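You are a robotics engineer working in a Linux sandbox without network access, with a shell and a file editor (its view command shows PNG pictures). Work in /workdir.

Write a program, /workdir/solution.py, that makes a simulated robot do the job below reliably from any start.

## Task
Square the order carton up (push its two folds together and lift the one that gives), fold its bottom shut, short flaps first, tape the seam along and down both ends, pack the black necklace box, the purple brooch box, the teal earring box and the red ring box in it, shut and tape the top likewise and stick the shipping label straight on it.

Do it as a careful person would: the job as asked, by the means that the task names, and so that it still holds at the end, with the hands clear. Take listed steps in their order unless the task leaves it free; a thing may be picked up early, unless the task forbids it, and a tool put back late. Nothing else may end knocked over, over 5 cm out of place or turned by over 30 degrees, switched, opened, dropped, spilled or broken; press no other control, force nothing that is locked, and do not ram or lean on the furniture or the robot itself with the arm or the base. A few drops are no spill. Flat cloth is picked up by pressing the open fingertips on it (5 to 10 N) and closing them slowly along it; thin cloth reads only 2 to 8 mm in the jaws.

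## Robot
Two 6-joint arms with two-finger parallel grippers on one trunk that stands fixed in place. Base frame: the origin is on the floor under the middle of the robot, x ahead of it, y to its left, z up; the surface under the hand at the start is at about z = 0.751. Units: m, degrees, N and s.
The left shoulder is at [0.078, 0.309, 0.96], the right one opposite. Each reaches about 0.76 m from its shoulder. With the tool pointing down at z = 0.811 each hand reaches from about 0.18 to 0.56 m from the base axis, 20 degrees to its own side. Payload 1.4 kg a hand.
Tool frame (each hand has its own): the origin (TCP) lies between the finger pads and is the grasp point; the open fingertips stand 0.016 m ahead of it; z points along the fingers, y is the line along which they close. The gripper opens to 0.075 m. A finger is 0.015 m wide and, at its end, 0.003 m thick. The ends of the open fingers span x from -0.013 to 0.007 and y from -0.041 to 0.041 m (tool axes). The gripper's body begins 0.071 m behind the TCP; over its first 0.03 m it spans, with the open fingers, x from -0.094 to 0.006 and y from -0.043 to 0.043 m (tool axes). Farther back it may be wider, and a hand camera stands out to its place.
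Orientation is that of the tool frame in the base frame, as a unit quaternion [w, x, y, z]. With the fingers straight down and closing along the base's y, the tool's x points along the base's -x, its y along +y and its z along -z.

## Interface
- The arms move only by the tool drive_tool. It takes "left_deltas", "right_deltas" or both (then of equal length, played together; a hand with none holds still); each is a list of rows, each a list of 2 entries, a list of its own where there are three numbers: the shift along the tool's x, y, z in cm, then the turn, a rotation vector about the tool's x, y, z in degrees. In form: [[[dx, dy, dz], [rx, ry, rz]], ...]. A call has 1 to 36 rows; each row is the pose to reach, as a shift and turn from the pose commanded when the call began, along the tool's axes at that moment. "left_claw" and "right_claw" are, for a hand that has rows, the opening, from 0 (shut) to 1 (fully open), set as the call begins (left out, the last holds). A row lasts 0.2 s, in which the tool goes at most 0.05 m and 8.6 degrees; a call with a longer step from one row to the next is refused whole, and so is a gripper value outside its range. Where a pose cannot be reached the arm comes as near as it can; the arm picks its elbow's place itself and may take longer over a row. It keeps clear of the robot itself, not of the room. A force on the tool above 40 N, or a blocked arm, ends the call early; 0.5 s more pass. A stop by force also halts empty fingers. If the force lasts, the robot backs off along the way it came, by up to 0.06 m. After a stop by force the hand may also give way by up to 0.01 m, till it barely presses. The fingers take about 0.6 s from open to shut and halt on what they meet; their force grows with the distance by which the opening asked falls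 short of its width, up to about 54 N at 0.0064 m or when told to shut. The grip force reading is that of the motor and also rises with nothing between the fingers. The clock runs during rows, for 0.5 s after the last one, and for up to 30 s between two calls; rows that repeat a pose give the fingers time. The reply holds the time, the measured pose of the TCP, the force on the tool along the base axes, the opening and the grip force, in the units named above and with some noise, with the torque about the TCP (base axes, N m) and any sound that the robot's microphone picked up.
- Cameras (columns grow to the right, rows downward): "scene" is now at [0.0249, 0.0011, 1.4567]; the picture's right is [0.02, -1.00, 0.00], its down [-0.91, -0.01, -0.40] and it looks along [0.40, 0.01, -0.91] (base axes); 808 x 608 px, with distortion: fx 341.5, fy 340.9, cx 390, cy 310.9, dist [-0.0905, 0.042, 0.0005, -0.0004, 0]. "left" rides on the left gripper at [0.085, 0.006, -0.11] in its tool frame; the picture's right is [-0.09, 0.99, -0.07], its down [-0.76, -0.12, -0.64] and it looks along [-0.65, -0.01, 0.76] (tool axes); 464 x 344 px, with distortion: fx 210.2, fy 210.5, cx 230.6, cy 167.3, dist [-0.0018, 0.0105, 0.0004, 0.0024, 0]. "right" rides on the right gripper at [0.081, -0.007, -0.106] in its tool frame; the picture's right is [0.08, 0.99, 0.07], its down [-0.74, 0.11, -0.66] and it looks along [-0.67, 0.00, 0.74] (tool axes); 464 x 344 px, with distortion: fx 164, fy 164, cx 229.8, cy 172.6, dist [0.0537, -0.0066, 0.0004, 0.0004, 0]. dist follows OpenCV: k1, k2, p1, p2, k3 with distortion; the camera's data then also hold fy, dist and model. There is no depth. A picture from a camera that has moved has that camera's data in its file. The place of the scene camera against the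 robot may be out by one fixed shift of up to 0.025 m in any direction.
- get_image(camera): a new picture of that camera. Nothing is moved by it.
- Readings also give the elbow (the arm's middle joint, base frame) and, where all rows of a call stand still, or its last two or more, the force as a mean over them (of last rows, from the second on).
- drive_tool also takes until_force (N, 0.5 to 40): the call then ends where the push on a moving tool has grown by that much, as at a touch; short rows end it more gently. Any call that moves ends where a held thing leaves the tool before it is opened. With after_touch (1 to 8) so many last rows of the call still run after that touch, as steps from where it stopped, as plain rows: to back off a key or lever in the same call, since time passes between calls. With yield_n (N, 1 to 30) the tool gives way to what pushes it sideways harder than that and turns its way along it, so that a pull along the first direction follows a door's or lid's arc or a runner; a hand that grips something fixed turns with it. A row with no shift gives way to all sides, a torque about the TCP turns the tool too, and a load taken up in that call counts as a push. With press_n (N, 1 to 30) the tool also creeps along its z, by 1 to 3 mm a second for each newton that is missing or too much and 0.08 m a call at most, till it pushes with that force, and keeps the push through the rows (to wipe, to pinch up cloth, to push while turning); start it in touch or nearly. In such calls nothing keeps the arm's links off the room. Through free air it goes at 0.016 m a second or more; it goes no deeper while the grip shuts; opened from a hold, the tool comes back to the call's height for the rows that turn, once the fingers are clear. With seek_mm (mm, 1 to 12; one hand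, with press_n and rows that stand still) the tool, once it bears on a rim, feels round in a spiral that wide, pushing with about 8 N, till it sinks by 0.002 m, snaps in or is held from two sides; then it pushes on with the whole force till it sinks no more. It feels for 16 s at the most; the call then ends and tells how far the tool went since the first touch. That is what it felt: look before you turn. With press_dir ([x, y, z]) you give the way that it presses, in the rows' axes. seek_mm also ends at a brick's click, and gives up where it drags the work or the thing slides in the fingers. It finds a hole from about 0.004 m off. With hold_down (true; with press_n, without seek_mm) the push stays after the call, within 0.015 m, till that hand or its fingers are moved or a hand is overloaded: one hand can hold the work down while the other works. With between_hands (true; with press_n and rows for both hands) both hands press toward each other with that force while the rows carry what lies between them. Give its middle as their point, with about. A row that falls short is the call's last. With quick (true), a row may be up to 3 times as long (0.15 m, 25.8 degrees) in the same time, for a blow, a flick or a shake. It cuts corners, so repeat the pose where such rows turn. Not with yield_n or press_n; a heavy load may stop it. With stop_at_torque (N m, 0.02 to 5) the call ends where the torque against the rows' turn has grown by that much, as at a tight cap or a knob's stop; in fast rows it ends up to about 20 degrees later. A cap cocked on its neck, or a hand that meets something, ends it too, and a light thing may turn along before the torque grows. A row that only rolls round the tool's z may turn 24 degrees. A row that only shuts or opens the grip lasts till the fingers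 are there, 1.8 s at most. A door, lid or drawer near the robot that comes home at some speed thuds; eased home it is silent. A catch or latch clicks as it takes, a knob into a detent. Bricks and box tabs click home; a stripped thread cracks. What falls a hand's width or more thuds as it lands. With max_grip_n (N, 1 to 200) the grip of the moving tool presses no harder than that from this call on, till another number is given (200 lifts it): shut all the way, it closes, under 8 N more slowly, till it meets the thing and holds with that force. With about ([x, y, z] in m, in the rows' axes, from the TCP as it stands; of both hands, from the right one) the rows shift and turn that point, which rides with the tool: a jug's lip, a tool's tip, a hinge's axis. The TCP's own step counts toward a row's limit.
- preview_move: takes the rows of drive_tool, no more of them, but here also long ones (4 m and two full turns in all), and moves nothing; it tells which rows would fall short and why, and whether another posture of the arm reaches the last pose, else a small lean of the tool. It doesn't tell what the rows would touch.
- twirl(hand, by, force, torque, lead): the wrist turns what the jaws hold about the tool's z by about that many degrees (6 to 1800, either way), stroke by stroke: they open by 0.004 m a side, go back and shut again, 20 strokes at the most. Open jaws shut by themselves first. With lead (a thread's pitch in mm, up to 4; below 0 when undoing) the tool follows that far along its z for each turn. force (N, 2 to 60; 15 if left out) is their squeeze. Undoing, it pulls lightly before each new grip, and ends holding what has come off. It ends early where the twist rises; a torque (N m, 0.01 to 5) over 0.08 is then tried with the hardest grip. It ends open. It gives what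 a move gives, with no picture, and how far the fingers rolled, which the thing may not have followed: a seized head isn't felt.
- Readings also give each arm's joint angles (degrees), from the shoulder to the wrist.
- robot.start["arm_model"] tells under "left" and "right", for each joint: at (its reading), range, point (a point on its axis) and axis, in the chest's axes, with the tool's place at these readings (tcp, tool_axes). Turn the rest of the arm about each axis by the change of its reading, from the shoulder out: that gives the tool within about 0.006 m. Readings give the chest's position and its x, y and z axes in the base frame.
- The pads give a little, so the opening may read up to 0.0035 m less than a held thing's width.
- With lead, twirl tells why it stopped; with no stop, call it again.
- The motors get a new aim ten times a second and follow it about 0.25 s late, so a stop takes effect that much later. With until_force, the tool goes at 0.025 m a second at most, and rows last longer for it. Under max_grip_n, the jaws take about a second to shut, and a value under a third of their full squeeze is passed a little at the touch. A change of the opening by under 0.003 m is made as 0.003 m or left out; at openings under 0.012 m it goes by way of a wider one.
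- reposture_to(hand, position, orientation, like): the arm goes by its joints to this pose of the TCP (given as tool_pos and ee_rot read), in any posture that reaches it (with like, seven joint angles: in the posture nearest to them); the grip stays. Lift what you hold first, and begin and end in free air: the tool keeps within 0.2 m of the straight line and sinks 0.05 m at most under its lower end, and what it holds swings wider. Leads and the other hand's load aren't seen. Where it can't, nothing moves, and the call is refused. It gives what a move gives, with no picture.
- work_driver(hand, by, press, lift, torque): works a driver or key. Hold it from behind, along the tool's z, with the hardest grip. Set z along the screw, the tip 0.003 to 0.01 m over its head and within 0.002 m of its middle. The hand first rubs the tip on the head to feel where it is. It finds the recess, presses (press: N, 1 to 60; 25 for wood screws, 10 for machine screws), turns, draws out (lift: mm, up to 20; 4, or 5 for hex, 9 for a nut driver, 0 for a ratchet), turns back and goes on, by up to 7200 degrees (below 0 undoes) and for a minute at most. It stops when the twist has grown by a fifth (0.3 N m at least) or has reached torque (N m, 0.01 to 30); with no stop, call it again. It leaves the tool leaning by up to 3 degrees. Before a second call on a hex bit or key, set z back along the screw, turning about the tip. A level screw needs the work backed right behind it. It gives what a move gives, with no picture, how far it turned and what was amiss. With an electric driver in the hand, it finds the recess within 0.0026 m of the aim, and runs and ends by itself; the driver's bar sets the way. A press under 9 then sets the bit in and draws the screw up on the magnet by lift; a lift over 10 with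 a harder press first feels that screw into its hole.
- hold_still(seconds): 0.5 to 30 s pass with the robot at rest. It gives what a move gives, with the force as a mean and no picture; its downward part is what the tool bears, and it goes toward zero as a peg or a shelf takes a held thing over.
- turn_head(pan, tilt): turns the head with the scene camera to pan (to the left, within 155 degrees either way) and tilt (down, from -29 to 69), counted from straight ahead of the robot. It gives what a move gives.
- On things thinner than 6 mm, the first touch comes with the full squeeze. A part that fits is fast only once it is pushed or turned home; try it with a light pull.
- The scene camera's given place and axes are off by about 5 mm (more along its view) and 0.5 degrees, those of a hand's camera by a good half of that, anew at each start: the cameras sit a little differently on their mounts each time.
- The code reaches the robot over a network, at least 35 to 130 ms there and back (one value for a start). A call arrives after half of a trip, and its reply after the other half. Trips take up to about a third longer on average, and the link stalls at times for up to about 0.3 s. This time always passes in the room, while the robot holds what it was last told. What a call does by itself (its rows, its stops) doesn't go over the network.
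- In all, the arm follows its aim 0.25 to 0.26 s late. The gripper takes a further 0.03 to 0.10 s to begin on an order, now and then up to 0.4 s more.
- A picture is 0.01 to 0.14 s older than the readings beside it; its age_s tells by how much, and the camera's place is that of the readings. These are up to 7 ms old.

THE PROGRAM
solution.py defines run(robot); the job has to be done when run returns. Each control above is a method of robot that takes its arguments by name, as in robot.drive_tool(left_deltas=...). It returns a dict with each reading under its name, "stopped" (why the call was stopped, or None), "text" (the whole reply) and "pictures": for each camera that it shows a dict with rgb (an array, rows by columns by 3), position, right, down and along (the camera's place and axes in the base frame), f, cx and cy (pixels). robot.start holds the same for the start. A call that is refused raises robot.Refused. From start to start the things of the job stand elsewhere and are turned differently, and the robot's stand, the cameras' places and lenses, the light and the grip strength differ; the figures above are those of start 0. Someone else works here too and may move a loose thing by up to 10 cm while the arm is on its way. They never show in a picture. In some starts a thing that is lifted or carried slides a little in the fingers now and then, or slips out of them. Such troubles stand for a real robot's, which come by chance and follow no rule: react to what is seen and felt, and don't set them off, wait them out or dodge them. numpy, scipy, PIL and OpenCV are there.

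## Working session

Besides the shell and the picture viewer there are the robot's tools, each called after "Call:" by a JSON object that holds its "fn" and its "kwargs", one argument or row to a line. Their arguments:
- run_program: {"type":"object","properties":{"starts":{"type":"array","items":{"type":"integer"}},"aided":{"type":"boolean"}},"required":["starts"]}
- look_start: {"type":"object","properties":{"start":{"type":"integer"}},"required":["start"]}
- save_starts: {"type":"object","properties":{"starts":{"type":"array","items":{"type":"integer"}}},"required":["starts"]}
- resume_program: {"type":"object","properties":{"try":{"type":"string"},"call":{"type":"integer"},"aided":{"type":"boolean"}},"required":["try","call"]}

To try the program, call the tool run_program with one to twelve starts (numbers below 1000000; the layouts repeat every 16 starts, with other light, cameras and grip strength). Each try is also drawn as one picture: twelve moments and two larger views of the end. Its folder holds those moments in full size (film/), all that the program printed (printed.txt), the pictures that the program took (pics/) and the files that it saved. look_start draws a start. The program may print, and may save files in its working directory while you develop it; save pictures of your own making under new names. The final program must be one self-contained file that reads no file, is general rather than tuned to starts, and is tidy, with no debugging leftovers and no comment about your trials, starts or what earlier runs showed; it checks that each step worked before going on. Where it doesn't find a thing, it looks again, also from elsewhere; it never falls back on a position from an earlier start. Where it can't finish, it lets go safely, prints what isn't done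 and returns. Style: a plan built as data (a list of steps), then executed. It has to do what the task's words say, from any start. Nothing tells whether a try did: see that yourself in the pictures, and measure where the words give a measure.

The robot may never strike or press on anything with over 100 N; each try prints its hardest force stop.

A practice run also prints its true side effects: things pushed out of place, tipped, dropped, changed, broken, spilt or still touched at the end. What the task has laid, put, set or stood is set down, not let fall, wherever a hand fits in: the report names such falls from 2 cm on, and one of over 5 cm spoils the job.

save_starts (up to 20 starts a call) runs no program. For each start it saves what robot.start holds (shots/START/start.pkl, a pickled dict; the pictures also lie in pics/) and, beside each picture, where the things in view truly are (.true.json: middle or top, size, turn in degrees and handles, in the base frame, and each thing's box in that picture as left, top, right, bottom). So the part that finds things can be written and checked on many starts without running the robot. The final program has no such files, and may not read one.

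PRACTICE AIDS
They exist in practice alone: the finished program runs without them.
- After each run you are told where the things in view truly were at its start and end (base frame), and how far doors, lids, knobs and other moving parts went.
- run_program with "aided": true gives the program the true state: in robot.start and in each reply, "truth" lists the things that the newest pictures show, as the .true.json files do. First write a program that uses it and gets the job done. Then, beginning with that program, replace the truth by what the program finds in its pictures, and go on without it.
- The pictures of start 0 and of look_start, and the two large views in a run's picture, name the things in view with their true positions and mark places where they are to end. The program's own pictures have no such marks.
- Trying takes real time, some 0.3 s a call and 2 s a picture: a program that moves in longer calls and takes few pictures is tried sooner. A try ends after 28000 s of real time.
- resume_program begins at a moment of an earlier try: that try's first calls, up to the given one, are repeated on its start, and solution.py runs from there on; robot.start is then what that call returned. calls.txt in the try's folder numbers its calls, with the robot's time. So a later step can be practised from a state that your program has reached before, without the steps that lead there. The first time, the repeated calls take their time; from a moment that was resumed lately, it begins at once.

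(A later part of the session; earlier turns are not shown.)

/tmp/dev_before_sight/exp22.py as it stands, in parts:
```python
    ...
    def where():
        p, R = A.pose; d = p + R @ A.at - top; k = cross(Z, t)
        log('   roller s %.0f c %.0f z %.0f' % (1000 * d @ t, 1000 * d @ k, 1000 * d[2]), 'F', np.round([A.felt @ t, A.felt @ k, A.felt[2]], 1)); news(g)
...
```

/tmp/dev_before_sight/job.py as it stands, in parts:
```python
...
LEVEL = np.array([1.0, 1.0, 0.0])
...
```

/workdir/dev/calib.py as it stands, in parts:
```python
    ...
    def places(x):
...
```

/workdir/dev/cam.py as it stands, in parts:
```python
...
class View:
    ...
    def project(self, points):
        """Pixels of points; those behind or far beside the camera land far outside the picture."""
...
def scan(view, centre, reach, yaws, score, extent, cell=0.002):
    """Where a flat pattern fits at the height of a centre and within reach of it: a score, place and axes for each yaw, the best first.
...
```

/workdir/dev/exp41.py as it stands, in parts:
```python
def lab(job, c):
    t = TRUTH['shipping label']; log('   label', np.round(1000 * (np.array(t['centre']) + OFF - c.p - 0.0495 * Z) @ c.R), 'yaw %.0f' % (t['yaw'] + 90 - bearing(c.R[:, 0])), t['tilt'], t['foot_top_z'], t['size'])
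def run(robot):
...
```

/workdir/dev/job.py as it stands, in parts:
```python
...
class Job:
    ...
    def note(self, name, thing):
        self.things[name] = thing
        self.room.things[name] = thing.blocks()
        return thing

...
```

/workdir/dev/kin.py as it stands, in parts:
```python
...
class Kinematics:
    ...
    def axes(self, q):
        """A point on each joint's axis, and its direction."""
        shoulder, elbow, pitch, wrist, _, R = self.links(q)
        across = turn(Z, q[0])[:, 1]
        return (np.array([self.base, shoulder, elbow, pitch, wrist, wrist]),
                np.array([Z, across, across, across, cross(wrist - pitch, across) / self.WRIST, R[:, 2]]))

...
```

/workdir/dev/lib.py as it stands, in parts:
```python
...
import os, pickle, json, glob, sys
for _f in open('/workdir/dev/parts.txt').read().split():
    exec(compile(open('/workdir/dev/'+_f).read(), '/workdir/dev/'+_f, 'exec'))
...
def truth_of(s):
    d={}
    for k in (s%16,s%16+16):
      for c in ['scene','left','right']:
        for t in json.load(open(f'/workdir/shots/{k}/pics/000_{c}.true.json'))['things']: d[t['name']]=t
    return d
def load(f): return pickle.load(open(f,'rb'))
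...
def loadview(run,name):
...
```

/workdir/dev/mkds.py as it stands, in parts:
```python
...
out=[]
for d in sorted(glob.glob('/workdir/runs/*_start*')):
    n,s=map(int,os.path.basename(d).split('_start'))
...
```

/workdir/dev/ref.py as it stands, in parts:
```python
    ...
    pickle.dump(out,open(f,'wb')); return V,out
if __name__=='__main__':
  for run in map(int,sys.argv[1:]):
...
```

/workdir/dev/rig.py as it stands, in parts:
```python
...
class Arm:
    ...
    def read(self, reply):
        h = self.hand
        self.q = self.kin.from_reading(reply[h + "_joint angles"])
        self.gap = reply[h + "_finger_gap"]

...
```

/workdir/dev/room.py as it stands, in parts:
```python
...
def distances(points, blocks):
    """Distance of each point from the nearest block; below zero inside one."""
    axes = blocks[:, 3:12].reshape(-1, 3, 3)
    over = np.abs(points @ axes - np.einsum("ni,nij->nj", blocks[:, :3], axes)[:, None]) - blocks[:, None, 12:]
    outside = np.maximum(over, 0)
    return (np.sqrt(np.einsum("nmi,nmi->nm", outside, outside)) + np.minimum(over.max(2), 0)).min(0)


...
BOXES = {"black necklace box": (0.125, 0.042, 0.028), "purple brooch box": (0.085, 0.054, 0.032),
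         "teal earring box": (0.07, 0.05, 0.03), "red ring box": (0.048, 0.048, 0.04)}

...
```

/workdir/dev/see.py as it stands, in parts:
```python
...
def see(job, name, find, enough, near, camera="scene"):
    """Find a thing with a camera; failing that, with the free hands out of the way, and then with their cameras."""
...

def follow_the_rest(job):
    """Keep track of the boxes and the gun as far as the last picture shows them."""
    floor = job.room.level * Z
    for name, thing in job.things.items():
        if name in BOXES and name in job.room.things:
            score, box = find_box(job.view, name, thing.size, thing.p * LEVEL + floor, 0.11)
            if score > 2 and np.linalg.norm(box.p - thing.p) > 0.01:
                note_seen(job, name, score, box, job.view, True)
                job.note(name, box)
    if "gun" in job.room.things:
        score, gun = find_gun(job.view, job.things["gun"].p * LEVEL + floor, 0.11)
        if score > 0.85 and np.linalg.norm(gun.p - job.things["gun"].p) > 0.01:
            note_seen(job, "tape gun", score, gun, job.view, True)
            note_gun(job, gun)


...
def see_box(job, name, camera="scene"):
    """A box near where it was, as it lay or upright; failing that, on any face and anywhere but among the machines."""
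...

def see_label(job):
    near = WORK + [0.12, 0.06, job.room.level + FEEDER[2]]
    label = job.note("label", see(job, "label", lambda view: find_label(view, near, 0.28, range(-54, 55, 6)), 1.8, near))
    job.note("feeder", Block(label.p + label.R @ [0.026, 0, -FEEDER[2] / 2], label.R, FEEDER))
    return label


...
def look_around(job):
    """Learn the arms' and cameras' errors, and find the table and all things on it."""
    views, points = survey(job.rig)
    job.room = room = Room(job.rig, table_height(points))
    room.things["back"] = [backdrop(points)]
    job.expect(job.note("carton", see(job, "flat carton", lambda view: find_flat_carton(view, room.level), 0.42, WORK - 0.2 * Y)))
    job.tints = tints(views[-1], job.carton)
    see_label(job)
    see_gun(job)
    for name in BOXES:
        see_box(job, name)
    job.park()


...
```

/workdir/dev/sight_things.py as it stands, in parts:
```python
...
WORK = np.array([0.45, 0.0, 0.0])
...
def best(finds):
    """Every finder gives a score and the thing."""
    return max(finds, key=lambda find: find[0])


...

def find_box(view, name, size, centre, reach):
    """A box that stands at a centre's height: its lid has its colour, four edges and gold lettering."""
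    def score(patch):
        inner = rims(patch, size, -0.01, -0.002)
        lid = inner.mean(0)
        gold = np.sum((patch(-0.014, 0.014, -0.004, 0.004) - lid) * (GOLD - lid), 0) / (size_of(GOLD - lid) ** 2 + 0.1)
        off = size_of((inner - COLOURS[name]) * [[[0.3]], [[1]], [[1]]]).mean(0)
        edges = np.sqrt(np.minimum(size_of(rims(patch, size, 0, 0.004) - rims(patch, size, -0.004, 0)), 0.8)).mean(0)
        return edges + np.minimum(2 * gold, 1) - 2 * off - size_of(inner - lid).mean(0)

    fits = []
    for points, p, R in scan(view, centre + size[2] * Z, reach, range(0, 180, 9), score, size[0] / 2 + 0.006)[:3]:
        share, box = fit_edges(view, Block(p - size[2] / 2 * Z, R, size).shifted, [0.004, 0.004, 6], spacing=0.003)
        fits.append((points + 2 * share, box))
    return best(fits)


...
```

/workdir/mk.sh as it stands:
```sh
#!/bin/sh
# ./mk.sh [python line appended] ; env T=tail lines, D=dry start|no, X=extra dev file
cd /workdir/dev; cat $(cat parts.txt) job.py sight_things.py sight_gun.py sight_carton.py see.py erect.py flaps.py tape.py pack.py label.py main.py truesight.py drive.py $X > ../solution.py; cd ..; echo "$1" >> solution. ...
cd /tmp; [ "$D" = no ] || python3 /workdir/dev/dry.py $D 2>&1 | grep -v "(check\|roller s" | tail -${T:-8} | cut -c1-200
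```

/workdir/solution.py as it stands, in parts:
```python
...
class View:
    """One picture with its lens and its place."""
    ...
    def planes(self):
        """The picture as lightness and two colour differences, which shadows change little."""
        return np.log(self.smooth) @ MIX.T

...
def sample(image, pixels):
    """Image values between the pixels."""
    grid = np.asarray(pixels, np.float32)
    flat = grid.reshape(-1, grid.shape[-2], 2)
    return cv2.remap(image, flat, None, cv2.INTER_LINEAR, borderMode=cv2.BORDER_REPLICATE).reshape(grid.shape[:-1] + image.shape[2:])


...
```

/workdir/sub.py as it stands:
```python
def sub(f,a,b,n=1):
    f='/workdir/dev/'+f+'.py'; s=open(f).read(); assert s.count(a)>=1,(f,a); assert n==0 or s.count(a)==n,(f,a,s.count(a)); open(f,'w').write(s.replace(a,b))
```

View /tmp/m.png

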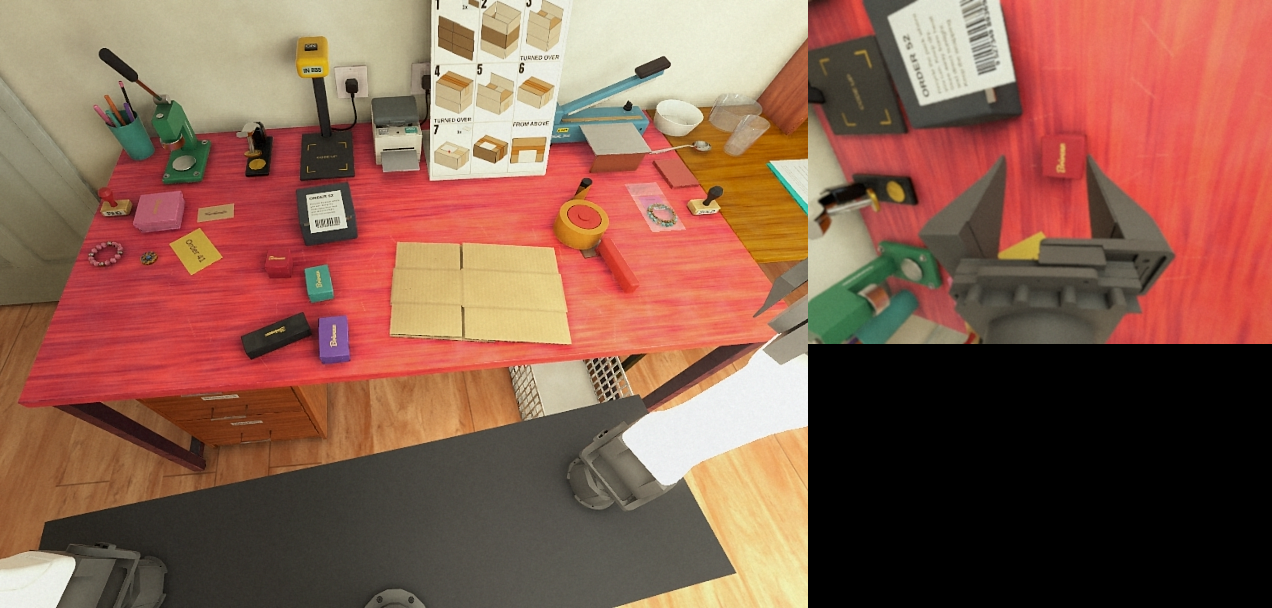

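```bash
cd /workdir && sed -n '/^def scan/,/^def rims/p' dev/cam.py; cat > /tmp/fp.py <<'E'
import sys, glob, pickle, re; sys.path.insert(0,'/workdir/dev')
from lib import *
exec(open('/workdir/dev/job.py').read()); exec(open('/workdir/dev/sight_things.py').read())
from multiprocessing import Pool
def one(d):
    try:
        run=(int(d.split('/')[-1][:3]), int(d.split('start')[1]))
        v=loadview(run,'039s'); T=truth_of(run[1]); z0=T['red ring box']['foot_top_z'][0]-0.001
        out=[]
        for name in BOXES:
            c=np.array(T[name]['centre'])
            s,b=find_box(v,name,BOXES[name],WORK+0.1*Y+z0*Z,0.3)
            w=loadview(run,'039s')
            corners=np.array([b.p+b.R@(np.array(k)*(b.size/2+[.012,.012,.003])) for k in product((-1,1),repeat=3)])
            m=np.zeros(w.rgb.shape[:2],np.uint8); cv2.fillConvexPoly(m,cv2.convexHull(np.int32(w.project(corners))),1)
            w.rgb=cv2.inpaint(w.rgb,m,3,cv2.INPAINT_TELEA); w.__dict__.pop('smooth',0); w.__dict__.pop('planes',0)
            f,fb=best(find_box(w,name,BOXES[name]@o,WORK+z0*Z,0.4) for o in np.array([[X,Y,Z],[X,Z,Y]]))
            g,_=find_box(w,name,BOXES[name],b.p*LEVEL+z0*Z,0.012)
            out.append((run[1],name[:4],round(s,2),round(1000*np.linalg.norm((b.p-c)[:2])),round(f,2),fb.p[:2].round(2).tolist(),round(g,2)))
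        return out
    except Exception as e:
        print(d, repr(e)); return []
if __name__=='__main__':
    ds={}
    for d in sorted(glob.glob('/workdir/runs/*_start*')):
        if int(d.split('/')[-1][:3])>=60 and glob.glob(d+'/004l.pkl'): ds[d.split('start')[1]]=d
    with Pool(2) as p: R=sum(p.map(one, list(ds.values())),[])
    pickle.dump(R,open('/tmp/fp.pkl','wb'))
    for n in ('blac','purp','teal','red '):
        r=[x for x in R if x[1]==n]
        print(n,len(r),'lowest true',[(x[0],float(x[2]),x[3]) for x in sorted(r,key=lambda x:x[2])[:5]])
        print('   highest false',[(x[0],float(x[4]),x[5]) for x in sorted(r,key=lambda x:-x[4])[:6]])
        print('   highest in place',[(x[0],float(x[6])) for x in sorted(r,key=lambda x:-x[6])[:4]], 'worst err',max(x[3] for x in r))
E
OMP_NUM_THREADS=1 OPENBLAS_NUM_THREADS=1 timeout 570 python3 /tmp/fp.py
```

```text
def scan(view, centre, reach, yaws, score, extent, cell=0.002):
    """Where a flat pattern fits at the height of a centre and within reach of it: a score, place and axes for each yaw, the best first.

    score(patch) rates all places at once; patch(x0, x1, y0, y1) is the mean colour of a rectangle in the pattern's axes.
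    """
    n, m = round(reach / cell), round(extent / cell) + 1
    steps = np.arange(-n - m, n + m) + 0.5
    grid = cell * np.stack(np.meshgrid(steps, steps, 0, indexing="ij"), -1)[:, :, 0]
    spots = grid[m:m + 2 * n + 1, m:m + 2 * n + 1] - cell / 2 * LEVEL
    beyond, found = np.linalg.norm(spots, axis=2) > reach, []
    for yaw in yaws:
        R = turn(Z, yaw)
        sums = np.moveaxis(cv2.integral(sample(view.planes, view.project(centre + grid @ R.T))), 2, 0).copy()

        def patch(*bounds):
            ends = np.sort(np.reshape(bounds, (2, 2))).ravel()
            a, b, c, d = (slice(k, k + 2 * n + 1) for k in np.round(ends / cell).astype(int) + m)
            return (sums[:, b, d] - sums[:, a, d] - sums[:, b, c] + sums[:, a, c]) / ((b.start - a.start) * (d.start - c.start))

        scores = np.where(beyond, -np.inf, score(patch))
        found.append((scores.max(), centre + R @ spots.reshape(-1, 3)[scores.argmax()], R))
    return sorted(found, key=lambda f: -f[0])


def rims(patch, size, a, b):
blac 92 lowest true [(430, 2.16, 276), (415, 2.51, 2), (23, 2.53, 3), (48, 2.55, 3), (26, 2.57, 3)]
   highest false [(127, 2.46, [0.59, 0.18]), (61, 2.45, [0.58, 0.18]), (430, 2.44, [0.43, 0.13]), (400, 2.43, [0.58, 0.06]), (39, 2.42, [0.56, 0.08]), (31, 2.41, [0.59, 0.18])]
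   highest in place [(430, 0.57), (30, -0.46), (47, -0.48), (126, -0.53)] worst err 276
purp 92 lowest true [(60, 2.28, 3), (118, 2.68, 4), (413, 2.69, 4), (49, 2.72, 2), (5, 2.74, 4)]
   highest false [(23, 1.64, [0.44, 0.05]), (55, 1.56, [0.55, 0.06]), (43, 1.55, [0.48, 0.25]), (68, 1.54, [0.51, 0.04]), (8, 1.53, [0.5, 0.09]), (40, 1.5, [0.5, 0.09])]
   highest in place [(34, -0.7), (126, -0.73), (56, -0.78), (30, -0.89)] worst err 5
teal 92 lowest true [(60, 2.4, 5), (22, 2.56, 6), (38, 2.57, 7), (415, 2.58, 3), (47, 2.6, 6)]
   highest false [(52, 1.35, [0.51, 0.03]), (127, 1.28, [0.57, 0.15]), (58, 1.27, [0.6, -0.05]), (59, 1.26, [0.49, 0.25]), (122, 1.26, [0.6, -0.05]), (66, 1.25, [0.55, -0.07])]
   highest in place [(59, -1.38), (91, -1.42), (11, -1.54), (27, -1.69)] worst err 7
red  92 lowest true [(430, 1.86, 6), (48, 1.96, 6), (60, 1.98, 5), (31, 2.02, 5), (415, 2.07, 5)]
   highest false [(48, 1.77, [0.81, -0.07]), (50, 1.48, [0.8, -0.16]), (49, 1.44, [0.79, -0.09]), (5, 1.39, [0.28, 0.17]), (66, 1.38, [0.52, -0.14]), (0, 1.37, [0.21, 0.33])]
   highest in place [(48, 0.5), (49, 0.4), (430, 0.34), (71, 0.2)] worst err 8
```

```bash
cd /workdir && grep "SEE black" runs/104_start430/log.txt | head -4; grep -n "^def distances" -A10 dev/room.py; grep -n "scan(" dev/{sight_things,sight_gun,sight_carton,see,pack,label,tape}.py | cut -c1-170; grep -h "SEE black.* 0.00 " runs/{09,10}*/log.txt | wc -l;  for d in runs/0[7-9]*_start* runs/10*_start*; do [ -f $d/log.txt ] && grep -H -m3 "SEE flat carton\|SEE label\|SEE tape gun" $d/log.txt | grep -q "flat carton" && grep -h -m3 "SEE flat carton\|SEE label\|SEE tape gun" $d/log.txt | sed 's/flat carton/flat/; s/tape gun/gun/' | awk -v d=${d##*start} '{print $2, $4, d}'; done | sort -k1,1 -k2,2n | awk '!s[$1 $3]++ && n[$1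]++<7' | tr '\n' ';'; sed -n '/^def see_gun/,/^def see_box/p' dev/see.py; sed -n '/^def find_flat_carton/,/^def find_carton/p' dev/sight_carton.py
```

```text
  SEE black necklace box s 0.00 [681 -4] y90 ERR [247 -134 -1] -14.0 
  SEE black necklace box s 0.00 [681 -4] y90 ERR [247 -133 -1] -14.2 
  SEE black necklace box l 3.04 [435 128] y104 ERR [1 -1 -1] -0.1 
  SEE black necklace box s 2.73 [436 128] y104 ERR [3 -2 -1] -0.5 
13:def distances(points, blocks):
14-    """Distance of each point from the nearest block; below zero inside one."""
15-    axes = blocks[:, 3:12].reshape(-1, 3, 3)
16-    over = np.abs(points @ axes - np.einsum("ni,nij->nj", blocks[:, :3], axes)[:, None]) - blocks[:, None, 12:]
17-    outside = np.maximum(over, 0)
18-    return (np.sqrt(np.einsum("nmi,nmi->nm", outside, outside)) + np.minimum(over.max(2), 0)).min(0)
19-
20-
21-def skin(sections, spacing=0.011):
22-    """Points on a body given by its sections (z, x from, x to, y from, y to)."""
23-    points = []
dev/sight_things.py:31:    for points, p, R in scan(view, centre + size[2] * Z, reach, range(0, 180, 9), score, size[0] / 2 + 0.006)[:3]:
dev/sight_things.py:44:    points, p, R = scan(view, centre, reach, yaws, score, LABEL[0] / 2 + 0.008)[0]
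dev/sight_carton.py:10:    _, p, R = scan(view, WORK - 0.2 * Y + (level + 0.008) * Z, 0.4, range(0, 180, 3), score, 0.2, 0.005)[0]
2
flat 0.46 335;flat 0.53 408;flat 0.53 60;flat 0.54 125;flat 0.55 40;flat 0.56 402;flat 0.56 413;gun 0.90 61;gun 0.91 113;gun 0.91 78;gun 0.92 119;gun 0.92 59;gun 0.93 51;gun 0.93 68;label 1.67 60;label 2.40 118;label 2.42 335;label 2.42 49;label 2.43 75;label 2.44 59;label 2.50 117;def see_gun(job, camera="scene"):
    def find(view):
        if "gun" not in job.fallen or camera in HANDS:
            return find_gun(view, near * LEVEL + floor, reach)
        score, gun = find_fallen_gun(view, near * LEVEL + floor, reach, job.gun_colours, job.carton.blocks())
        return score + 0.2, gun

    near, reach = (job.things["gun"].p, 0.16) if "gun" in job.room.things else (WORK - 0.42 * Y, 0.32)
    floor = job.room.level * Z
    return note_gun(job, see(job, "tape gun", find, 0.75, near, camera))


def see_box(job, name, camera="scene"):
def find_flat_carton(view, level):
    """A rectangle of card, turned the way that its slots show."""
    def score(patch):
        inner = rims(patch, FLAT, -0.015, -0.005)
        edges = np.sqrt(np.minimum(size_of((rims(patch, FLAT, 0.005, 0.015) - inner)[:, 1:]), 0.6))
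        return (edges - size_of(inner[:, 1:] - CARD_TINT[:, None, None]) - size_of(inner - inner.mean(0))).mean(0)

    _, p, R = scan(view, WORK - 0.2 * Y + (level + 0.008) * Z, 0.4, range(0, 180, 3), score, 0.2, 0.005)[0]
    fits = [fit_edges(view, Carton(p - 0.002 * Z, np.c_[u, Z, cross(u, Z)], 2).shifted, [0.005, 0.005, 2] + [0.1] * 5) for u in (R[:, 0], -R[:, 0])]
    return best(fits)


def tints(view, flat):
    """The colours of the card and of the table round it."""
    rings = view.project(flat.p + circle(np.array([0.09, 0.24]), 0))
    return np.median(sample(view.planes, rings)[..., 1:], 0) + [[0.04, 0.06], [0, 0]]


def taped(view, carton, colours):
    """How much of the middle line of the carton's top has the tape's colour."""
    top = carton.lid + FLAP * Z * (carton.flaps[0].max() < 15)
    seam = top + np.array(list(product(np.linspace(-0.095, 0.095, 13), (-0.012, 0.012), [0]))) @ carton.R.T
    return np.mean(sample(view.planes, view.project(seam))[:, 2] > colours[0, 1] + 0.2) * (carton.R[2, 2] > 0.9)


def find_carton(view, guess, colours):
```

```bash
cd /workdir && cat > /tmp/e.py <<'E'
from sub import sub
sub('cam', 'def scan(view, centre, reach, yaws, score, extent, cell=0.002):', 'def scan(view, centre, reach, yaws, score, extent, cell=0.002, barred=None):')
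sub('cam', '''in the pattern's axes.
    """
    n, m''', '''in the pattern's axes.
    barred(places) tells where it cannot be.
    """
    n, m''')
sub('cam', '''    spots = grid[m:m + 2 * n + 1, m:m + 2 * n + 1] - cell / 2 * LEVEL
    beyond, found = np.linalg.norm(spots, axis=2) > reach, []
''', '''    spots = grid[m:m + 2 * n + 1, m:m + 2 * n + 1].reshape(-1, 3) - cell / 2 * LEVEL
    beyond, found = np.linalg.norm(spots, axis=1) > reach, []
''')
sub('cam', '''        scores = np.where(beyond, -np.inf, score(patch))
        found.append((scores.max(), centre + R @ spots.reshape(-1, 3)[scores.argmax()], R))
''', '''        places = centre + spots @ R.T
        scores = np.where(beyond | barred(places) if barred else beyond, -np.inf, score(patch).ravel())
        found.append((scores.max(), places[scores.argmax()], R))
''')
sub('sight_things', 'def find_box(view, name, size, centre, reach):', 'def find_box(view, name, size, centre, reach, barred=None):')
sub('sight_things', 'size[0] / 2 + 0.006)[:3]', 'size[0] / 2 + 0.006, barred=barred)[:3]')
sub('see', '''def follow_the_rest(job):
''', '''def find_on_table(job, view, name, size, near, reach):
    """A box anywhere but among the machines."""
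    def barred(places):
        back, feeder = (distances(places, np.array(job.room.things[machine])) for machine in ("back", "feeder"))
        return (back < 0.075) | (feeder < 0.012)

    return find_box(view, name, size, near * LEVEL + job.room.level * Z, reach, barred)


def follow_the_rest(job):
''')
sub('see', '''    floor = job.room.level * Z
    for name, thing in job.things.items():
        if name in BOXES and name in job.room.things:
            score, box = find_box(job.view, name, thing.size, thing.p * LEVEL + floor, 0.11)
''', '''    for name, thing in job.things.items():
        if name in BOXES and name in job.room.things:
            score, box = find_on_table(job, job.view, name, thing.size, thing.p, 0.11)
''')
sub('see', 'job.things["gun"].p * LEVEL + floor, 0.11)', 'job.things["gun"].p * LEVEL + job.room.level * Z, 0.11)')
s=open('dev/see.py').read(); a=s.index('def see_box('); b=s.index('def see_label(')
open('dev/see.py','w').write(s[:a]+'''def see_box(job, name, camera="scene"):
    """A box near where it was, as it lay or upright; failing that, anywhere and on any face. In its old place a fainter match will do."""
    def find(view):
        score, found = best(find_on_table(job, view, name, lying, near, reach) for lying in {tuple(size), BOXES[name]})
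        if score < 1.8:
            score, found = best(find_on_table(job, view, name, BOXES[name] @ order, WORK, 0.4) for order in np.array([[X, Y, Z], [X, Z, Y]]))
        return score + 0.4 * (np.linalg.norm(found.p - near) < 0.01), found

    box = job.things.get(name)
    near, size, reach = (box.p, box.size, 0.12) if box else (WORK + 0.1 * Y, BOXES[name], 0.3)
    return job.note(name, see(job, name, find, 1.7, near, camera))


'''+s[b:])
E
PYTHONPATH=. python3 /tmp/e.py; ./final.sh; cat > /tmp/fp2.py <<'E'
import sys, glob, pickle, re, types, time; sys.path.insert(0,'/workdir/dev')
from lib import *
for f in ('job','sight_things','sight_gun','sight_carton','see'): exec(open('/workdir/dev/%s.py'%f).read())
from multiprocessing import Pool
def one(d):
    try:
        run=(int(d.split('/')[-1][:3]), int(d.split('start')[1]))
        ck=load(sorted(glob.glob(d+'/ck*.pk'),key=lambda f:int(f.split('ck')[-1][:-3]))[0])['extra']
        if 'room' not in ck: return []
        job=types.SimpleNamespace(room=types.SimpleNamespace(**ck['room']))
        v=loadview(run,'039s'); T=truth_of(run[1]); job.room.level=T['red ring box']['foot_top_z'][0]-0.001
        out=[]
        for name in ('black necklace box','red ring box'):
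            c=np.array(T[name]['centre']); t=time.process_time()
            s,b=find_on_table(job,v,name,BOXES[name],WORK+0.1*Y,0.3); t=time.process_time()-t
            w=loadview(run,'039s')
            corners=np.array([b.p+b.R@(np.array(k)*(b.size/2+[.012,.012,.003])) for k in product((-1,1),repeat=3)])
            m=np.zeros(w.rgb.shape[:2],np.uint8); cv2.fillConvexPoly(m,cv2.convexHull(np.int32(w.project(corners))),1)
            w.rgb=cv2.inpaint(w.rgb,m,3,cv2.INPAINT_TELEA); w.__dict__.pop('smooth',0); w.__dict__.pop('planes',0)
            f,fb=best(find_on_table(job,w,name,BOXES[name]@o,WORK,0.4) for o in np.array([[X,Y,Z],[X,Z,Y]]))
            out.append((run[1],name[:4],round(s,2),round(1000*np.linalg.norm((b.p-c)[:2])),round(f,2),fb.p[:2].round(2).tolist()+[round(1000*distances(fb.p[None],np.array(job.room.things[k]))[0]) for k in ('back','feeder')],t))
        return out
    except Exception as e:
        print(d, repr(e)); return []
if __name__=='__main__':
    ds={}
    for d in sorted(glob.glob('/workdir/runs/*_start*')):
        if int(d.split('/')[-1][:3])>=60 and glob.glob(d+'/004l.pkl'): ds[d.split('start')[1]]=d
    with Pool(2) as p: R=sum(p.map(one, list(ds.values())),[])
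    for n in ('blac','red '):
        r=[x for x in R if x[1]==n]
        print(n,len(r),'lowest true',[(x[0],float(x[2]),x[3]) for x in sorted(r,key=lambda x:x[2])[:5]])
        print('   highest false',[(x[0],float(x[4]),x[5]) for x in sorted(r,key=lambda x:-x[4])[:8]])
        print('   worst err',max(x[3] for x in r), 'time', max(x[6] for x in r))
E
OMP_NUM_THREADS=1 OPENBLAS_NUM_THREADS=1 timeout 570 python3 /tmp/fp2.py
```

```text
undefined set()
unused set() set()
2698 lines; longest 148
blac 76 lowest true [(415, 2.51, 2), (48, 2.55, 3), (71, 2.58, 3), (38, 2.61, 5), (47, 2.61, 4)]
   highest false [(218, 1.65, [0.53, -0.01, 224, 64]), (71, 1.59, [0.46, 0.04, 219, 74]), (58, 1.58, [0.18, 0.27, 579, 480]), (49, 1.55, [0.44, 0.05, 227, 56]), (33, 1.54, [0.43, 0.05, 234, 62]), (113, 1.53, [0.43, 0.05, 238, 65]), (1, 1.5, [0.44, 0.05, 227, 56]), (410, 1.49, [0.53, -0.02, 224, 63])]
   worst err 6 time 0.892039829
red  76 lowest true [(430, 1.86, 6), (48, 1.96, 6), (60, 1.98, 5), (415, 2.07, 5), (400, 2.11, 6)]
   highest false [(5, 1.39, [0.28, 0.17, 490, 379]), (66, 1.38, [0.52, -0.14, 158, 41]), (0, 1.37, [0.21, 0.33, 469, 404]), (112, 1.35, [0.21, 0.32, 470, 401]), (405, 1.26, [0.28, 0.18, 494, 385]), (218, 1.24, [0.54, 0.03, 221, 55]), (48, 1.21, [0.34, 0.1, 319, 210]), (38, 1.15, [0.22, 0.31, 542, 470])]
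   worst err 8 time 0.8850205800000026
```

Call:
{"fn": "save_starts", "kwargs": {
  "starts": [500,501,502,503,504,505,506,507,508,509,510,511,512,513,514,515,516,517,518,519]
}}

```text
shots/500: start.pkl, pics/000_scene.true.json, pics/000_right.true.json, pics/000_left.true.json
shots/501: start.pkl, pics/000_scene.true.json, pics/000_right.true.json, pics/000_left.true.json
shots/502: start.pkl, pics/000_scene.true.json, pics/000_right.true.json, pics/000_left.true.json
shots/503: start.pkl, pics/000_scene.true.json, pics/000_right.true.json, pics/000_left.true.json
shots/504: start.pkl, pics/000_scene.true.json, pics/000_right.true.json, pics/000_left.true.json
shots/505: start.pkl, pics/000_scene.true.json, pics/000_right.true.json, pics/000_left.true.json
shots/506: start.pkl, pics/000_scene.true.json, pics/000_right.true.json, pics/000_left.true.json
shots/507: start.pkl, pics/000_scene.true.json, pics/000_right.true.json, pics/000_left.true.json
shots/508: start.pkl, pics/000_scene.true.json, pics/000_right.true.json, pics/000_left.true.json
shots/509: start.pkl, pics/000_scene.true.json, pics/000_right.true.json, pics/000_left.true.json
shots/510: start.pkl, pics/000_scene.true.json, pics/000_right.true.json, pics/000_left.true.json
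shots/511: start.pkl, pics/000_scene.true.json, pics/000_right.true.json, pics/000_left.true.json
shots/512: start.pkl, pics/000_scene.true.json, pics/000_right.true.json, pics/000_left.true.json
shots/513: start.pkl, pics/000_scene.true.json, pics/000_right.true.json, pics/000_left.true.json
shots/514: start.pkl, pics/000_scene.true.json, pics/000_right.true.json, pics/000_left.true.json
shots/515: start.pkl, pics/000_scene.true.json, pics/000_right.true.json, pics/000_left.true.json
shots/516: start.pkl, pics/000_scene.true.json, pics/000_right.true.json, pics/000_left.true.json
shots/517: start.pkl, pics/000_scene.true.json, pics/000_right.true.json, pics/000_left.true.json
shots/518: start.pkl, pics/000_scene.true.json, pics/000_right.true.json, pics/000_left.true.json
shots/519: start.pkl, pics/000_scene.true.json, pics/000_right.true.json, pics/000_left.true.json
```

Call:
{"fn": "save_starts", "kwargs": {
  "starts": [520,521,522,523,524,525,526,527,528,529,530,531,532,533,534,535,536,537,538,539]
}}

```text
shots/520: start.pkl, pics/000_scene.true.json, pics/000_right.true.json, pics/000_left.true.json
shots/521: start.pkl, pics/000_scene.true.json, pics/000_right.true.json, pics/000_left.true.json
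shots/522: start.pkl, pics/000_scene.true.json, pics/000_right.true.json, pics/000_left.true.json
shots/523: start.pkl, pics/000_scene.true.json, pics/000_right.true.json, pics/000_left.true.json
shots/524: start.pkl, pics/000_scene.true.json, pics/000_right.true.json, pics/000_left.true.json
shots/525: start.pkl, pics/000_scene.true.json, pics/000_right.true.json, pics/000_left.true.json
shots/526: start.pkl, pics/000_scene.true.json, pics/000_right.true.json, pics/000_left.true.json
shots/527: start.pkl, pics/000_scene.true.json, pics/000_right.true.json, pics/000_left.true.json
shots/528: start.pkl, pics/000_scene.true.json, pics/000_right.true.json, pics/000_left.true.json
shots/529: start.pkl, pics/000_scene.true.json, pics/000_right.true.json, pics/000_left.true.json
shots/530: start.pkl, pics/000_scene.true.json, pics/000_right.true.json, pics/000_left.true.json
shots/531: start.pkl, pics/000_scene.true.json, pics/000_right.true.json, pics/000_left.true.json
shots/532: start.pkl, pics/000_scene.true.json, pics/000_right.true.json, pics/000_left.true.json
shots/533: start.pkl, pics/000_scene.true.json, pics/000_right.true.json, pics/000_left.true.json
shots/534: start.pkl, pics/000_scene.true.json, pics/000_right.true.json, pics/000_left.true.json
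shots/535: start.pkl, pics/000_scene.true.json, pics/000_right.true.json, pics/000_left.true.json
shots/536: start.pkl, pics/000_scene.true.json, pics/000_right.true.json, pics/000_left.true.json
shots/537: start.pkl, pics/000_scene.true.json, pics/000_right.true.json, pics/000_left.true.json
shots/538: start.pkl, pics/000_scene.true.json, pics/000_right.true.json, pics/000_left.true.json
shots/539: start.pkl, pics/000_scene.true.json, pics/000_right.true.json, pics/000_left.true.json
```

Call:
{"fn": "save_starts", "kwargs": {
  "starts": [540,541,542,543,544,545,546,547,548,549,550,551,552,553,554,555,556,557,558,559]
}}

```text
shots/540: start.pkl, pics/000_scene.true.json, pics/000_right.true.json, pics/000_left.true.json
shots/541: start.pkl, pics/000_scene.true.json, pics/000_right.true.json, pics/000_left.true.json
shots/542: start.pkl, pics/000_scene.true.json, pics/000_right.true.json, pics/000_left.true.json
shots/543: start.pkl, pics/000_scene.true.json, pics/000_right.true.json, pics/000_left.true.json
shots/544: start.pkl, pics/000_scene.true.json, pics/000_right.true.json, pics/000_left.true.json
shots/545: start.pkl, pics/000_scene.true.json, pics/000_right.true.json, pics/000_left.true.json
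shots/546: start.pkl, pics/000_scene.true.json, pics/000_right.true.json, pics/000_left.true.json
shots/547: start.pkl, pics/000_scene.true.json, pics/000_right.true.json, pics/000_left.true.json
shots/548: start.pkl, pics/000_scene.true.json, pics/000_right.true.json, pics/000_left.true.json
shots/549: start.pkl, pics/000_scene.true.json, pics/000_right.true.json, pics/000_left.true.json
shots/550: start.pkl, pics/000_scene.true.json, pics/000_right.true.json, pics/000_left.true.json
shots/551: start.pkl, pics/000_scene.true.json, pics/000_right.true.json, pics/000_left.true.json
shots/552: start.pkl, pics/000_scene.true.json, pics/000_right.true.json, pics/000_left.true.json
shots/553: start.pkl, pics/000_scene.true.json, pics/000_right.true.json, pics/000_left.true.json
shots/554: start.pkl, pics/000_scene.true.json, pics/000_right.true.json, pics/000_left.true.json
shots/555: start.pkl, pics/000_scene.true.json, pics/000_right.true.json, pics/000_left.true.json
shots/556: start.pkl, pics/000_scene.true.json, pics/000_right.true.json, pics/000_left.true.json
shots/557: start.pkl, pics/000_scene.true.json, pics/000_right.true.json, pics/000_left.true.json
shots/558: start.pkl, pics/000_scene.true.json, pics/000_right.true.json, pics/000_left.true.json
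shots/559: start.pkl, pics/000_scene.true.json, pics/000_right.true.json, pics/000_left.true.json
```

Call:
{"fn": "save_starts", "kwargs": {
  "starts": [560,561,562,563,564,565,566,567,568,569,570,571,572,573,574,575,576,577,578,579]
}}

```text
shots/560: start.pkl, pics/000_scene.true.json, pics/000_right.true.json, pics/000_left.true.json
shots/561: start.pkl, pics/000_scene.true.json, pics/000_right.true.json, pics/000_left.true.json
shots/562: start.pkl, pics/000_scene.true.json, pics/000_right.true.json, pics/000_left.true.json
shots/563: start.pkl, pics/000_scene.true.json, pics/000_right.true.json, pics/000_left.true.json
shots/564: start.pkl, pics/000_scene.true.json, pics/000_right.true.json, pics/000_left.true.json
shots/565: start.pkl, pics/000_scene.true.json, pics/000_right.true.json, pics/000_left.true.json
shots/566: start.pkl, pics/000_scene.true.json, pics/000_right.true.json, pics/000_left.true.json
shots/567: start.pkl, pics/000_scene.true.json, pics/000_right.true.json, pics/000_left.true.json
shots/568: start.pkl, pics/000_scene.true.json, pics/000_right.true.json, pics/000_left.true.json
shots/569: start.pkl, pics/000_scene.true.json, pics/000_right.true.json, pics/000_left.true.json
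shots/570: start.pkl, pics/000_scene.true.json, pics/000_right.true.json, pics/000_left.true.json
shots/571: start.pkl, pics/000_scene.true.json, pics/000_right.true.json, pics/000_left.true.json
shots/572: start.pkl, pics/000_scene.true.json, pics/000_right.true.json, pics/000_left.true.json
shots/573: start.pkl, pics/000_scene.true.json, pics/000_right.true.json, pics/000_left.true.json
shots/574: start.pkl, pics/000_scene.true.json, pics/000_right.true.json, pics/000_left.true.json
shots/575: start.pkl, pics/000_scene.true.json, pics/000_right.true.json, pics/000_left.true.json
shots/576: start.pkl, pics/000_scene.true.json, pics/000_right.true.json, pics/000_left.true.json
shots/577: start.pkl, pics/000_scene.true.json, pics/000_right.true.json, pics/000_left.true.json
shots/578: start.pkl, pics/000_scene.true.json, pics/000_right.true.json, pics/000_left.true.json
shots/579: start.pkl, pics/000_scene.true.json, pics/000_right.true.json, pics/000_left.true.json
```

Call:
{"fn": "save_starts", "kwargs": {
  "starts": [580,581,582,583,584,585,586,587,588,589,590,591,592,593,594,595,596,597,598,599]
}}

```text
shots/580: start.pkl, pics/000_scene.true.json, pics/000_right.true.json, pics/000_left.true.json
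shots/581: start.pkl, pics/000_scene.true.json, pics/000_right.true.json, pics/000_left.true.json
shots/582: start.pkl, pics/000_scene.true.json, pics/000_right.true.json, pics/000_left.true.json
shots/583: start.pkl, pics/000_scene.true.json, pics/000_right.true.json, pics/000_left.true.json
shots/584: start.pkl, pics/000_scene.true.json, pics/000_right.true.json, pics/000_left.true.json
shots/585: start.pkl, pics/000_scene.true.json, pics/000_right.true.json, pics/000_left.true.json
shots/586: start.pkl, pics/000_scene.true.json, pics/000_right.true.json, pics/000_left.true.json
shots/587: start.pkl, pics/000_scene.true.json, pics/000_right.true.json, pics/000_left.true.json
shots/588: start.pkl, pics/000_scene.true.json, pics/000_right.true.json, pics/000_left.true.json
shots/589: start.pkl, pics/000_scene.true.json, pics/000_right.true.json, pics/000_left.true.json
shots/590: start.pkl, pics/000_scene.true.json, pics/000_right.true.json, pics/000_left.true.json
shots/591: start.pkl, pics/000_scene.true.json, pics/000_right.true.json, pics/000_left.true.json
shots/592: start.pkl, pics/000_scene.true.json, pics/000_right.true.json, pics/000_left.true.json
shots/593: start.pkl, pics/000_scene.true.json, pics/000_right.true.json, pics/000_left.true.json
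shots/594: start.pkl, pics/000_scene.true.json, pics/000_right.true.json, pics/000_left.true.json
shots/595: start.pkl, pics/000_scene.true.json, pics/000_right.true.json, pics/000_left.true.json
shots/596: start.pkl, pics/000_scene.true.json, pics/000_right.true.json, pics/000_left.true.json
shots/597: start.pkl, pics/000_scene.true.json, pics/000_right.true.json, pics/000_left.true.json
shots/598: start.pkl, pics/000_scene.true.json, pics/000_right.true.json, pics/000_left.true.json
shots/599: start.pkl, pics/000_scene.true.json, pics/000_right.true.json, pics/000_left.true.json
```

Call:
{"fn": "save_starts", "kwargs": {
  "starts": [600,601,602,603,604,605,606,607,608,609,610,611,612,613,614,615,616,617,618,619]
}}

```text
shots/600: start.pkl, pics/000_scene.true.json, pics/000_right.true.json, pics/000_left.true.json
shots/601: start.pkl, pics/000_scene.true.json, pics/000_right.true.json, pics/000_left.true.json
shots/602: start.pkl, pics/000_scene.true.json, pics/000_right.true.json, pics/000_left.true.json
shots/603: start.pkl, pics/000_scene.true.json, pics/000_right.true.json, pics/000_left.true.json
shots/604: start.pkl, pics/000_scene.true.json, pics/000_right.true.json, pics/000_left.true.json
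shots/605: start.pkl, pics/000_scene.true.json, pics/000_right.true.json, pics/000_left.true.json
shots/606: start.pkl, pics/000_scene.true.json, pics/000_right.true.json, pics/000_left.true.json
shots/607: start.pkl, pics/000_scene.true.json, pics/000_right.true.json, pics/000_left.true.json
shots/608: start.pkl, pics/000_scene.true.json, pics/000_right.true.json, pics/000_left.true.json
shots/609: start.pkl, pics/000_scene.true.json, pics/000_right.true.json, pics/000_left.true.json
shots/610: start.pkl, pics/000_scene.true.json, pics/000_right.true.json, pics/000_left.true.json
shots/611: start.pkl, pics/000_scene.true.json, pics/000_right.true.json, pics/000_left.true.json
shots/612: start.pkl, pics/000_scene.true.json, pics/000_right.true.json, pics/000_left.true.json
shots/613: start.pkl, pics/000_scene.true.json, pics/000_right.true.json, pics/000_left.true.json
shots/614: start.pkl, pics/000_scene.true.json, pics/000_right.true.json, pics/000_left.true.json
shots/615: start.pkl, pics/000_scene.true.json, pics/000_right.true.json, pics/000_left.true.json
shots/616: start.pkl, pics/000_scene.true.json, pics/000_right.true.json, pics/000_left.true.json
shots/617: start.pkl, pics/000_scene.true.json, pics/000_right.true.json, pics/000_left.true.json
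shots/618: start.pkl, pics/000_scene.true.json, pics/000_right.true.json, pics/000_left.true.json
shots/619: start.pkl, pics/000_scene.true.json, pics/000_right.true.json, pics/000_left.true.json
```

Call:
{"fn": "save_starts", "kwargs": {
  "starts": [620,621,622,623,624,625,626,627,628,629,630,631,632,633,634,635,636,637,638,639]
}}

```text
shots/620: start.pkl, pics/000_scene.true.json, pics/000_right.true.json, pics/000_left.true.json
shots/621: start.pkl, pics/000_scene.true.json, pics/000_right.true.json, pics/000_left.true.json
shots/622: start.pkl, pics/000_scene.true.json, pics/000_right.true.json, pics/000_left.true.json
shots/623: start.pkl, pics/000_scene.true.json, pics/000_right.true.json, pics/000_left.true.json
shots/624: start.pkl, pics/000_scene.true.json, pics/000_right.true.json, pics/000_left.true.json
shots/625: start.pkl, pics/000_scene.true.json, pics/000_right.true.json, pics/000_left.true.json
shots/626: start.pkl, pics/000_scene.true.json, pics/000_right.true.json, pics/000_left.true.json
shots/627: start.pkl, pics/000_scene.true.json, pics/000_right.true.json, pics/000_left.true.json
shots/628: start.pkl, pics/000_scene.true.json, pics/000_right.true.json, pics/000_left.true.json
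shots/629: start.pkl, pics/000_scene.true.json, pics/000_right.true.json, pics/000_left.true.json
shots/630: start.pkl, pics/000_scene.true.json, pics/000_right.true.json, pics/000_left.true.json
shots/631: start.pkl, pics/000_scene.true.json, pics/000_right.true.json, pics/000_left.true.json
shots/632: start.pkl, pics/000_scene.true.json, pics/000_right.true.json, pics/000_left.true.json
shots/633: start.pkl, pics/000_scene.true.json, pics/000_right.true.json, pics/000_left.true.json
shots/634: start.pkl, pics/000_scene.true.json, pics/000_right.true.json, pics/000_left.true.json
shots/635: start.pkl, pics/000_scene.true.json, pics/000_right.true.json, pics/000_left.true.json
shots/636: start.pkl, pics/000_scene.true.json, pics/000_right.true.json, pics/000_left.true.json
shots/637: start.pkl, pics/000_scene.true.json, pics/000_right.true.json, pics/000_left.true.json
shots/638: start.pkl, pics/000_scene.true.json, pics/000_right.true.json, pics/000_left.true.json
shots/639: start.pkl, pics/000_scene.true.json, pics/000_right.true.json, pics/000_left.true.json
```

Call:
{"fn": "save_starts", "kwargs": {
  "starts": [640,641,642,643,644,645,646,647,648,649,650,651,652,653,654,655,656,657,658,659]
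}}

```text
shots/640: start.pkl, pics/000_scene.true.json, pics/000_right.true.json, pics/000_left.true.json
shots/641: start.pkl, pics/000_scene.true.json, pics/000_right.true.json, pics/000_left.true.json
shots/642: start.pkl, pics/000_scene.true.json, pics/000_right.true.json, pics/000_left.true.json
shots/643: start.pkl, pics/000_scene.true.json, pics/000_right.true.json, pics/000_left.true.json
shots/644: start.pkl, pics/000_scene.true.json, pics/000_right.true.json, pics/000_left.true.json
shots/645: start.pkl, pics/000_scene.true.json, pics/000_right.true.json, pics/000_left.true.json
shots/646: start.pkl, pics/000_scene.true.json, pics/000_right.true.json, pics/000_left.true.json
shots/647: start.pkl, pics/000_scene.true.json, pics/000_right.true.json, pics/000_left.true.json
shots/648: start.pkl, pics/000_scene.true.json, pics/000_right.true.json, pics/000_left.true.json
shots/649: start.pkl, pics/000_scene.true.json, pics/000_right.true.json, pics/000_left.true.json
shots/650: start.pkl, pics/000_scene.true.json, pics/000_right.true.json, pics/000_left.true.json
shots/651: start.pkl, pics/000_scene.true.json, pics/000_right.true.json, pics/000_left.true.json
shots/652: start.pkl, pics/000_scene.true.json, pics/000_right.true.json, pics/000_left.true.json
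shots/653: start.pkl, pics/000_scene.true.json, pics/000_right.true.json, pics/000_left.true.json
shots/654: start.pkl, pics/000_scene.true.json, pics/000_right.true.json, pics/000_left.true.json
shots/655: start.pkl, pics/000_scene.true.json, pics/000_right.true.json, pics/000_left.true.json
shots/656: start.pkl, pics/000_scene.true.json, pics/000_right.true.json, pics/000_left.true.json
shots/657: start.pkl, pics/000_scene.true.json, pics/000_right.true.json, pics/000_left.true.json
shots/658: start.pkl, pics/000_scene.true.json, pics/000_right.true.json, pics/000_left.true.json
shots/659: start.pkl, pics/000_scene.true.json, pics/000_right.true.json, pics/000_left.true.json
```

```bash
cd /workdir && cp solution.py dev/final_105.txt; cat > /tmp/ex.py <<'E'
import sys, pickle, json, numpy as np, cv2
sys.path.insert(0,'/workdir'); import solution as S
rows=[]; N=list(range(500,660))
for n in N:
    st=pickle.load(open(f'/workdir/shots/{n}/start.pkl','rb'))
    T={t['name']:t for c in ('left','right','scene') for t in json.load(open(f'/workdir/shots/{n}/pics/000_{c}.true.json'))['things']}
    z=T['red ring box']['foot_top_z'][0]
    v=S.View(st['pictures']['scene']); r={}
    P=np.array([T[b]['centre'] for b in S.BOXES]); P[:,2]=z
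    P=(P[:,None]+np.array([[a,b,0] for a in np.linspace(-.09,.05,8) for b in np.linspace(-.07,.07,8)])).reshape(-1,3)
    tab=np.median(S.sample(v.planes,v.project(P)),0)
    r['tabL'],r['tabR'],r['tabY']=tab
    r['tabcard']=np.linalg.norm(tab[1:]-S.CARD_TINT)
    for c in ('scene','left','right'):
        w=S.View(st['pictures'][c]); g=cv2.cvtColor(w.rgb,cv2.COLOR_RGB2GRAY).astype(np.float32)
        r[c[0]+'f']=w.f[0]
        a=cv2.GaussianBlur(g,(0,0),.7); b=cv2.GaussianBlur(g,(0,0),2.5)
        G=lambda x:np.percentile(np.hypot(*np.gradient(x)),99.7)
        r[c[0]+'sharp']=G(a)/G(b)
        r[c[0]+'noise']=np.median(np.abs(g-cv2.GaussianBlur(g,(0,0),1)))
        if c!='scene':
            m=np.median(w.planes[-30:,180:290].reshape(-1,3),0)
        else:
            pl=w.planes[-150:,300:500].reshape(-1,3); m=np.median(pl,0)
        r[c[0]+'L'],r[c[0]+'R'],r[c[0]+'Y']=m
    rows.append(r)
pickle.dump((N,rows),open('/tmp/ex.pkl','wb'))
for k in rows[0]:
    x=np.array([r[k] for r in rows]); o=np.argsort(x)
    print(k,'med %.2f'%np.median(x),'lo',' '.join('%d:%.2f'%(N[i],x[i]) for i in o[:3]),'hi',' '.join('%d:%.2f'%(N[i],x[i]) for i in o[::-1][:3]))
E
python3 /tmp/ex.py
```

```text
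tabL med 4.40 lo 579:4.03 658:4.03 527:4.04 hi 618:4.81 570:4.78 641:4.75
tabR med 0.60 lo 555:0.02 651:0.17 571:0.20 hi 606:1.02 506:0.97 541:0.93
tabY med 0.65 lo 555:0.04 587:0.10 635:0.14 hi 642:2.01 595:1.99 639:1.89
tabcard med 0.54 lo 638:0.18 571:0.21 505:0.22 hi 595:1.64 642:1.64 639:1.53
sf med 423.10 lo 657:326.50 601:330.90 590:331.40 hi 564:506.40 618:501.40 621:499.10
ssharp med 2.56 lo 609:2.15 564:2.19 592:2.19 hi 655:3.06 560:3.03 643:2.98
snoise med 0.96 lo 505:0.60 506:0.65 611:0.65 hi 558:1.78 591:1.62 650:1.62
sL med 4.30 lo 579:3.87 527:3.92 600:3.97 hi 614:4.81 646:4.65 570:4.62
sR med 0.02 lo 571:-0.08 555:-0.07 656:-0.07 hi 517:0.60 646:0.42 614:0.31
sY med 0.02 lo 505:-0.11 582:-0.10 558:-0.08 hi 614:0.72 567:0.67 517:0.51
lf med 195.30 lo 643:160.40 571:163.00 646:166.20 hi 548:235.70 655:228.20 610:225.20
lsharp med 2.37 lo 585:1.87 644:1.90 656:1.90 hi 563:3.10 566:3.06 511:2.89
lnoise med 1.22 lo 658:0.71 643:0.76 607:0.78 hi 523:1.90 574:1.87 539:1.78
lL med 4.62 lo 511:4.27 572:4.28 506:4.32 hi 568:4.98 590:4.87 549:4.86
lR med 0.03 lo 546:-0.10 554:-0.08 550:-0.07 hi 514:0.16 552:0.13 503:0.13
lY med 0.05 lo 549:-0.09 546:-0.08 603:-0.07 hi 596:0.22 628:0.22 503:0.19
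rf med 195.35 lo 552:162.10 576:163.00 622:165.10 hi 644:230.40 531:229.80 640:226.90
rsharp med 2.31 lo 629:1.81 647:1.83 525:1.84 hi 539:2.93 549:2.89 553:2.87
rnoise med 1.20 lo 519:0.69 647:0.71 628:0.71 hi 623:1.99 582:1.88 617:1.86
rL med 4.82 lo 515:4.49 569:4.50 637:4.51 hi 500:5.06 623:5.05 610:5.04
rR med 0.02 lo 613:-0.11 582:-0.10 558:-0.10 hi 629:0.12 543:0.12 532:0.12
rY med 0.06 lo 588:-0.09 550:-0.07 519:-0.06 hi 627:0.21 531:0.19 512:0.17
```

```bash
cd /workdir && D=no ./mk.sh "BYE=1"; python3 -c "
from PIL import Image, ImageDraw
N=[555,638,571,505,579,618,606,642,564,644,629,614]
im=Image.new('RGB',(1200,678))
for i,n in enumerate(N):
    a=Image.open(f'shots/{n}/pics/000_scene.png').convert('RGB').resize((300,226),Image.LANCZOS); ImageDraw.Draw(a).text((4,4),str(n),fill=(255,0,0)); im.paste(a,(300*(i%4),226*(i//4)))
im.save('/tmp/m.png')"
```

```text
(no output)
```

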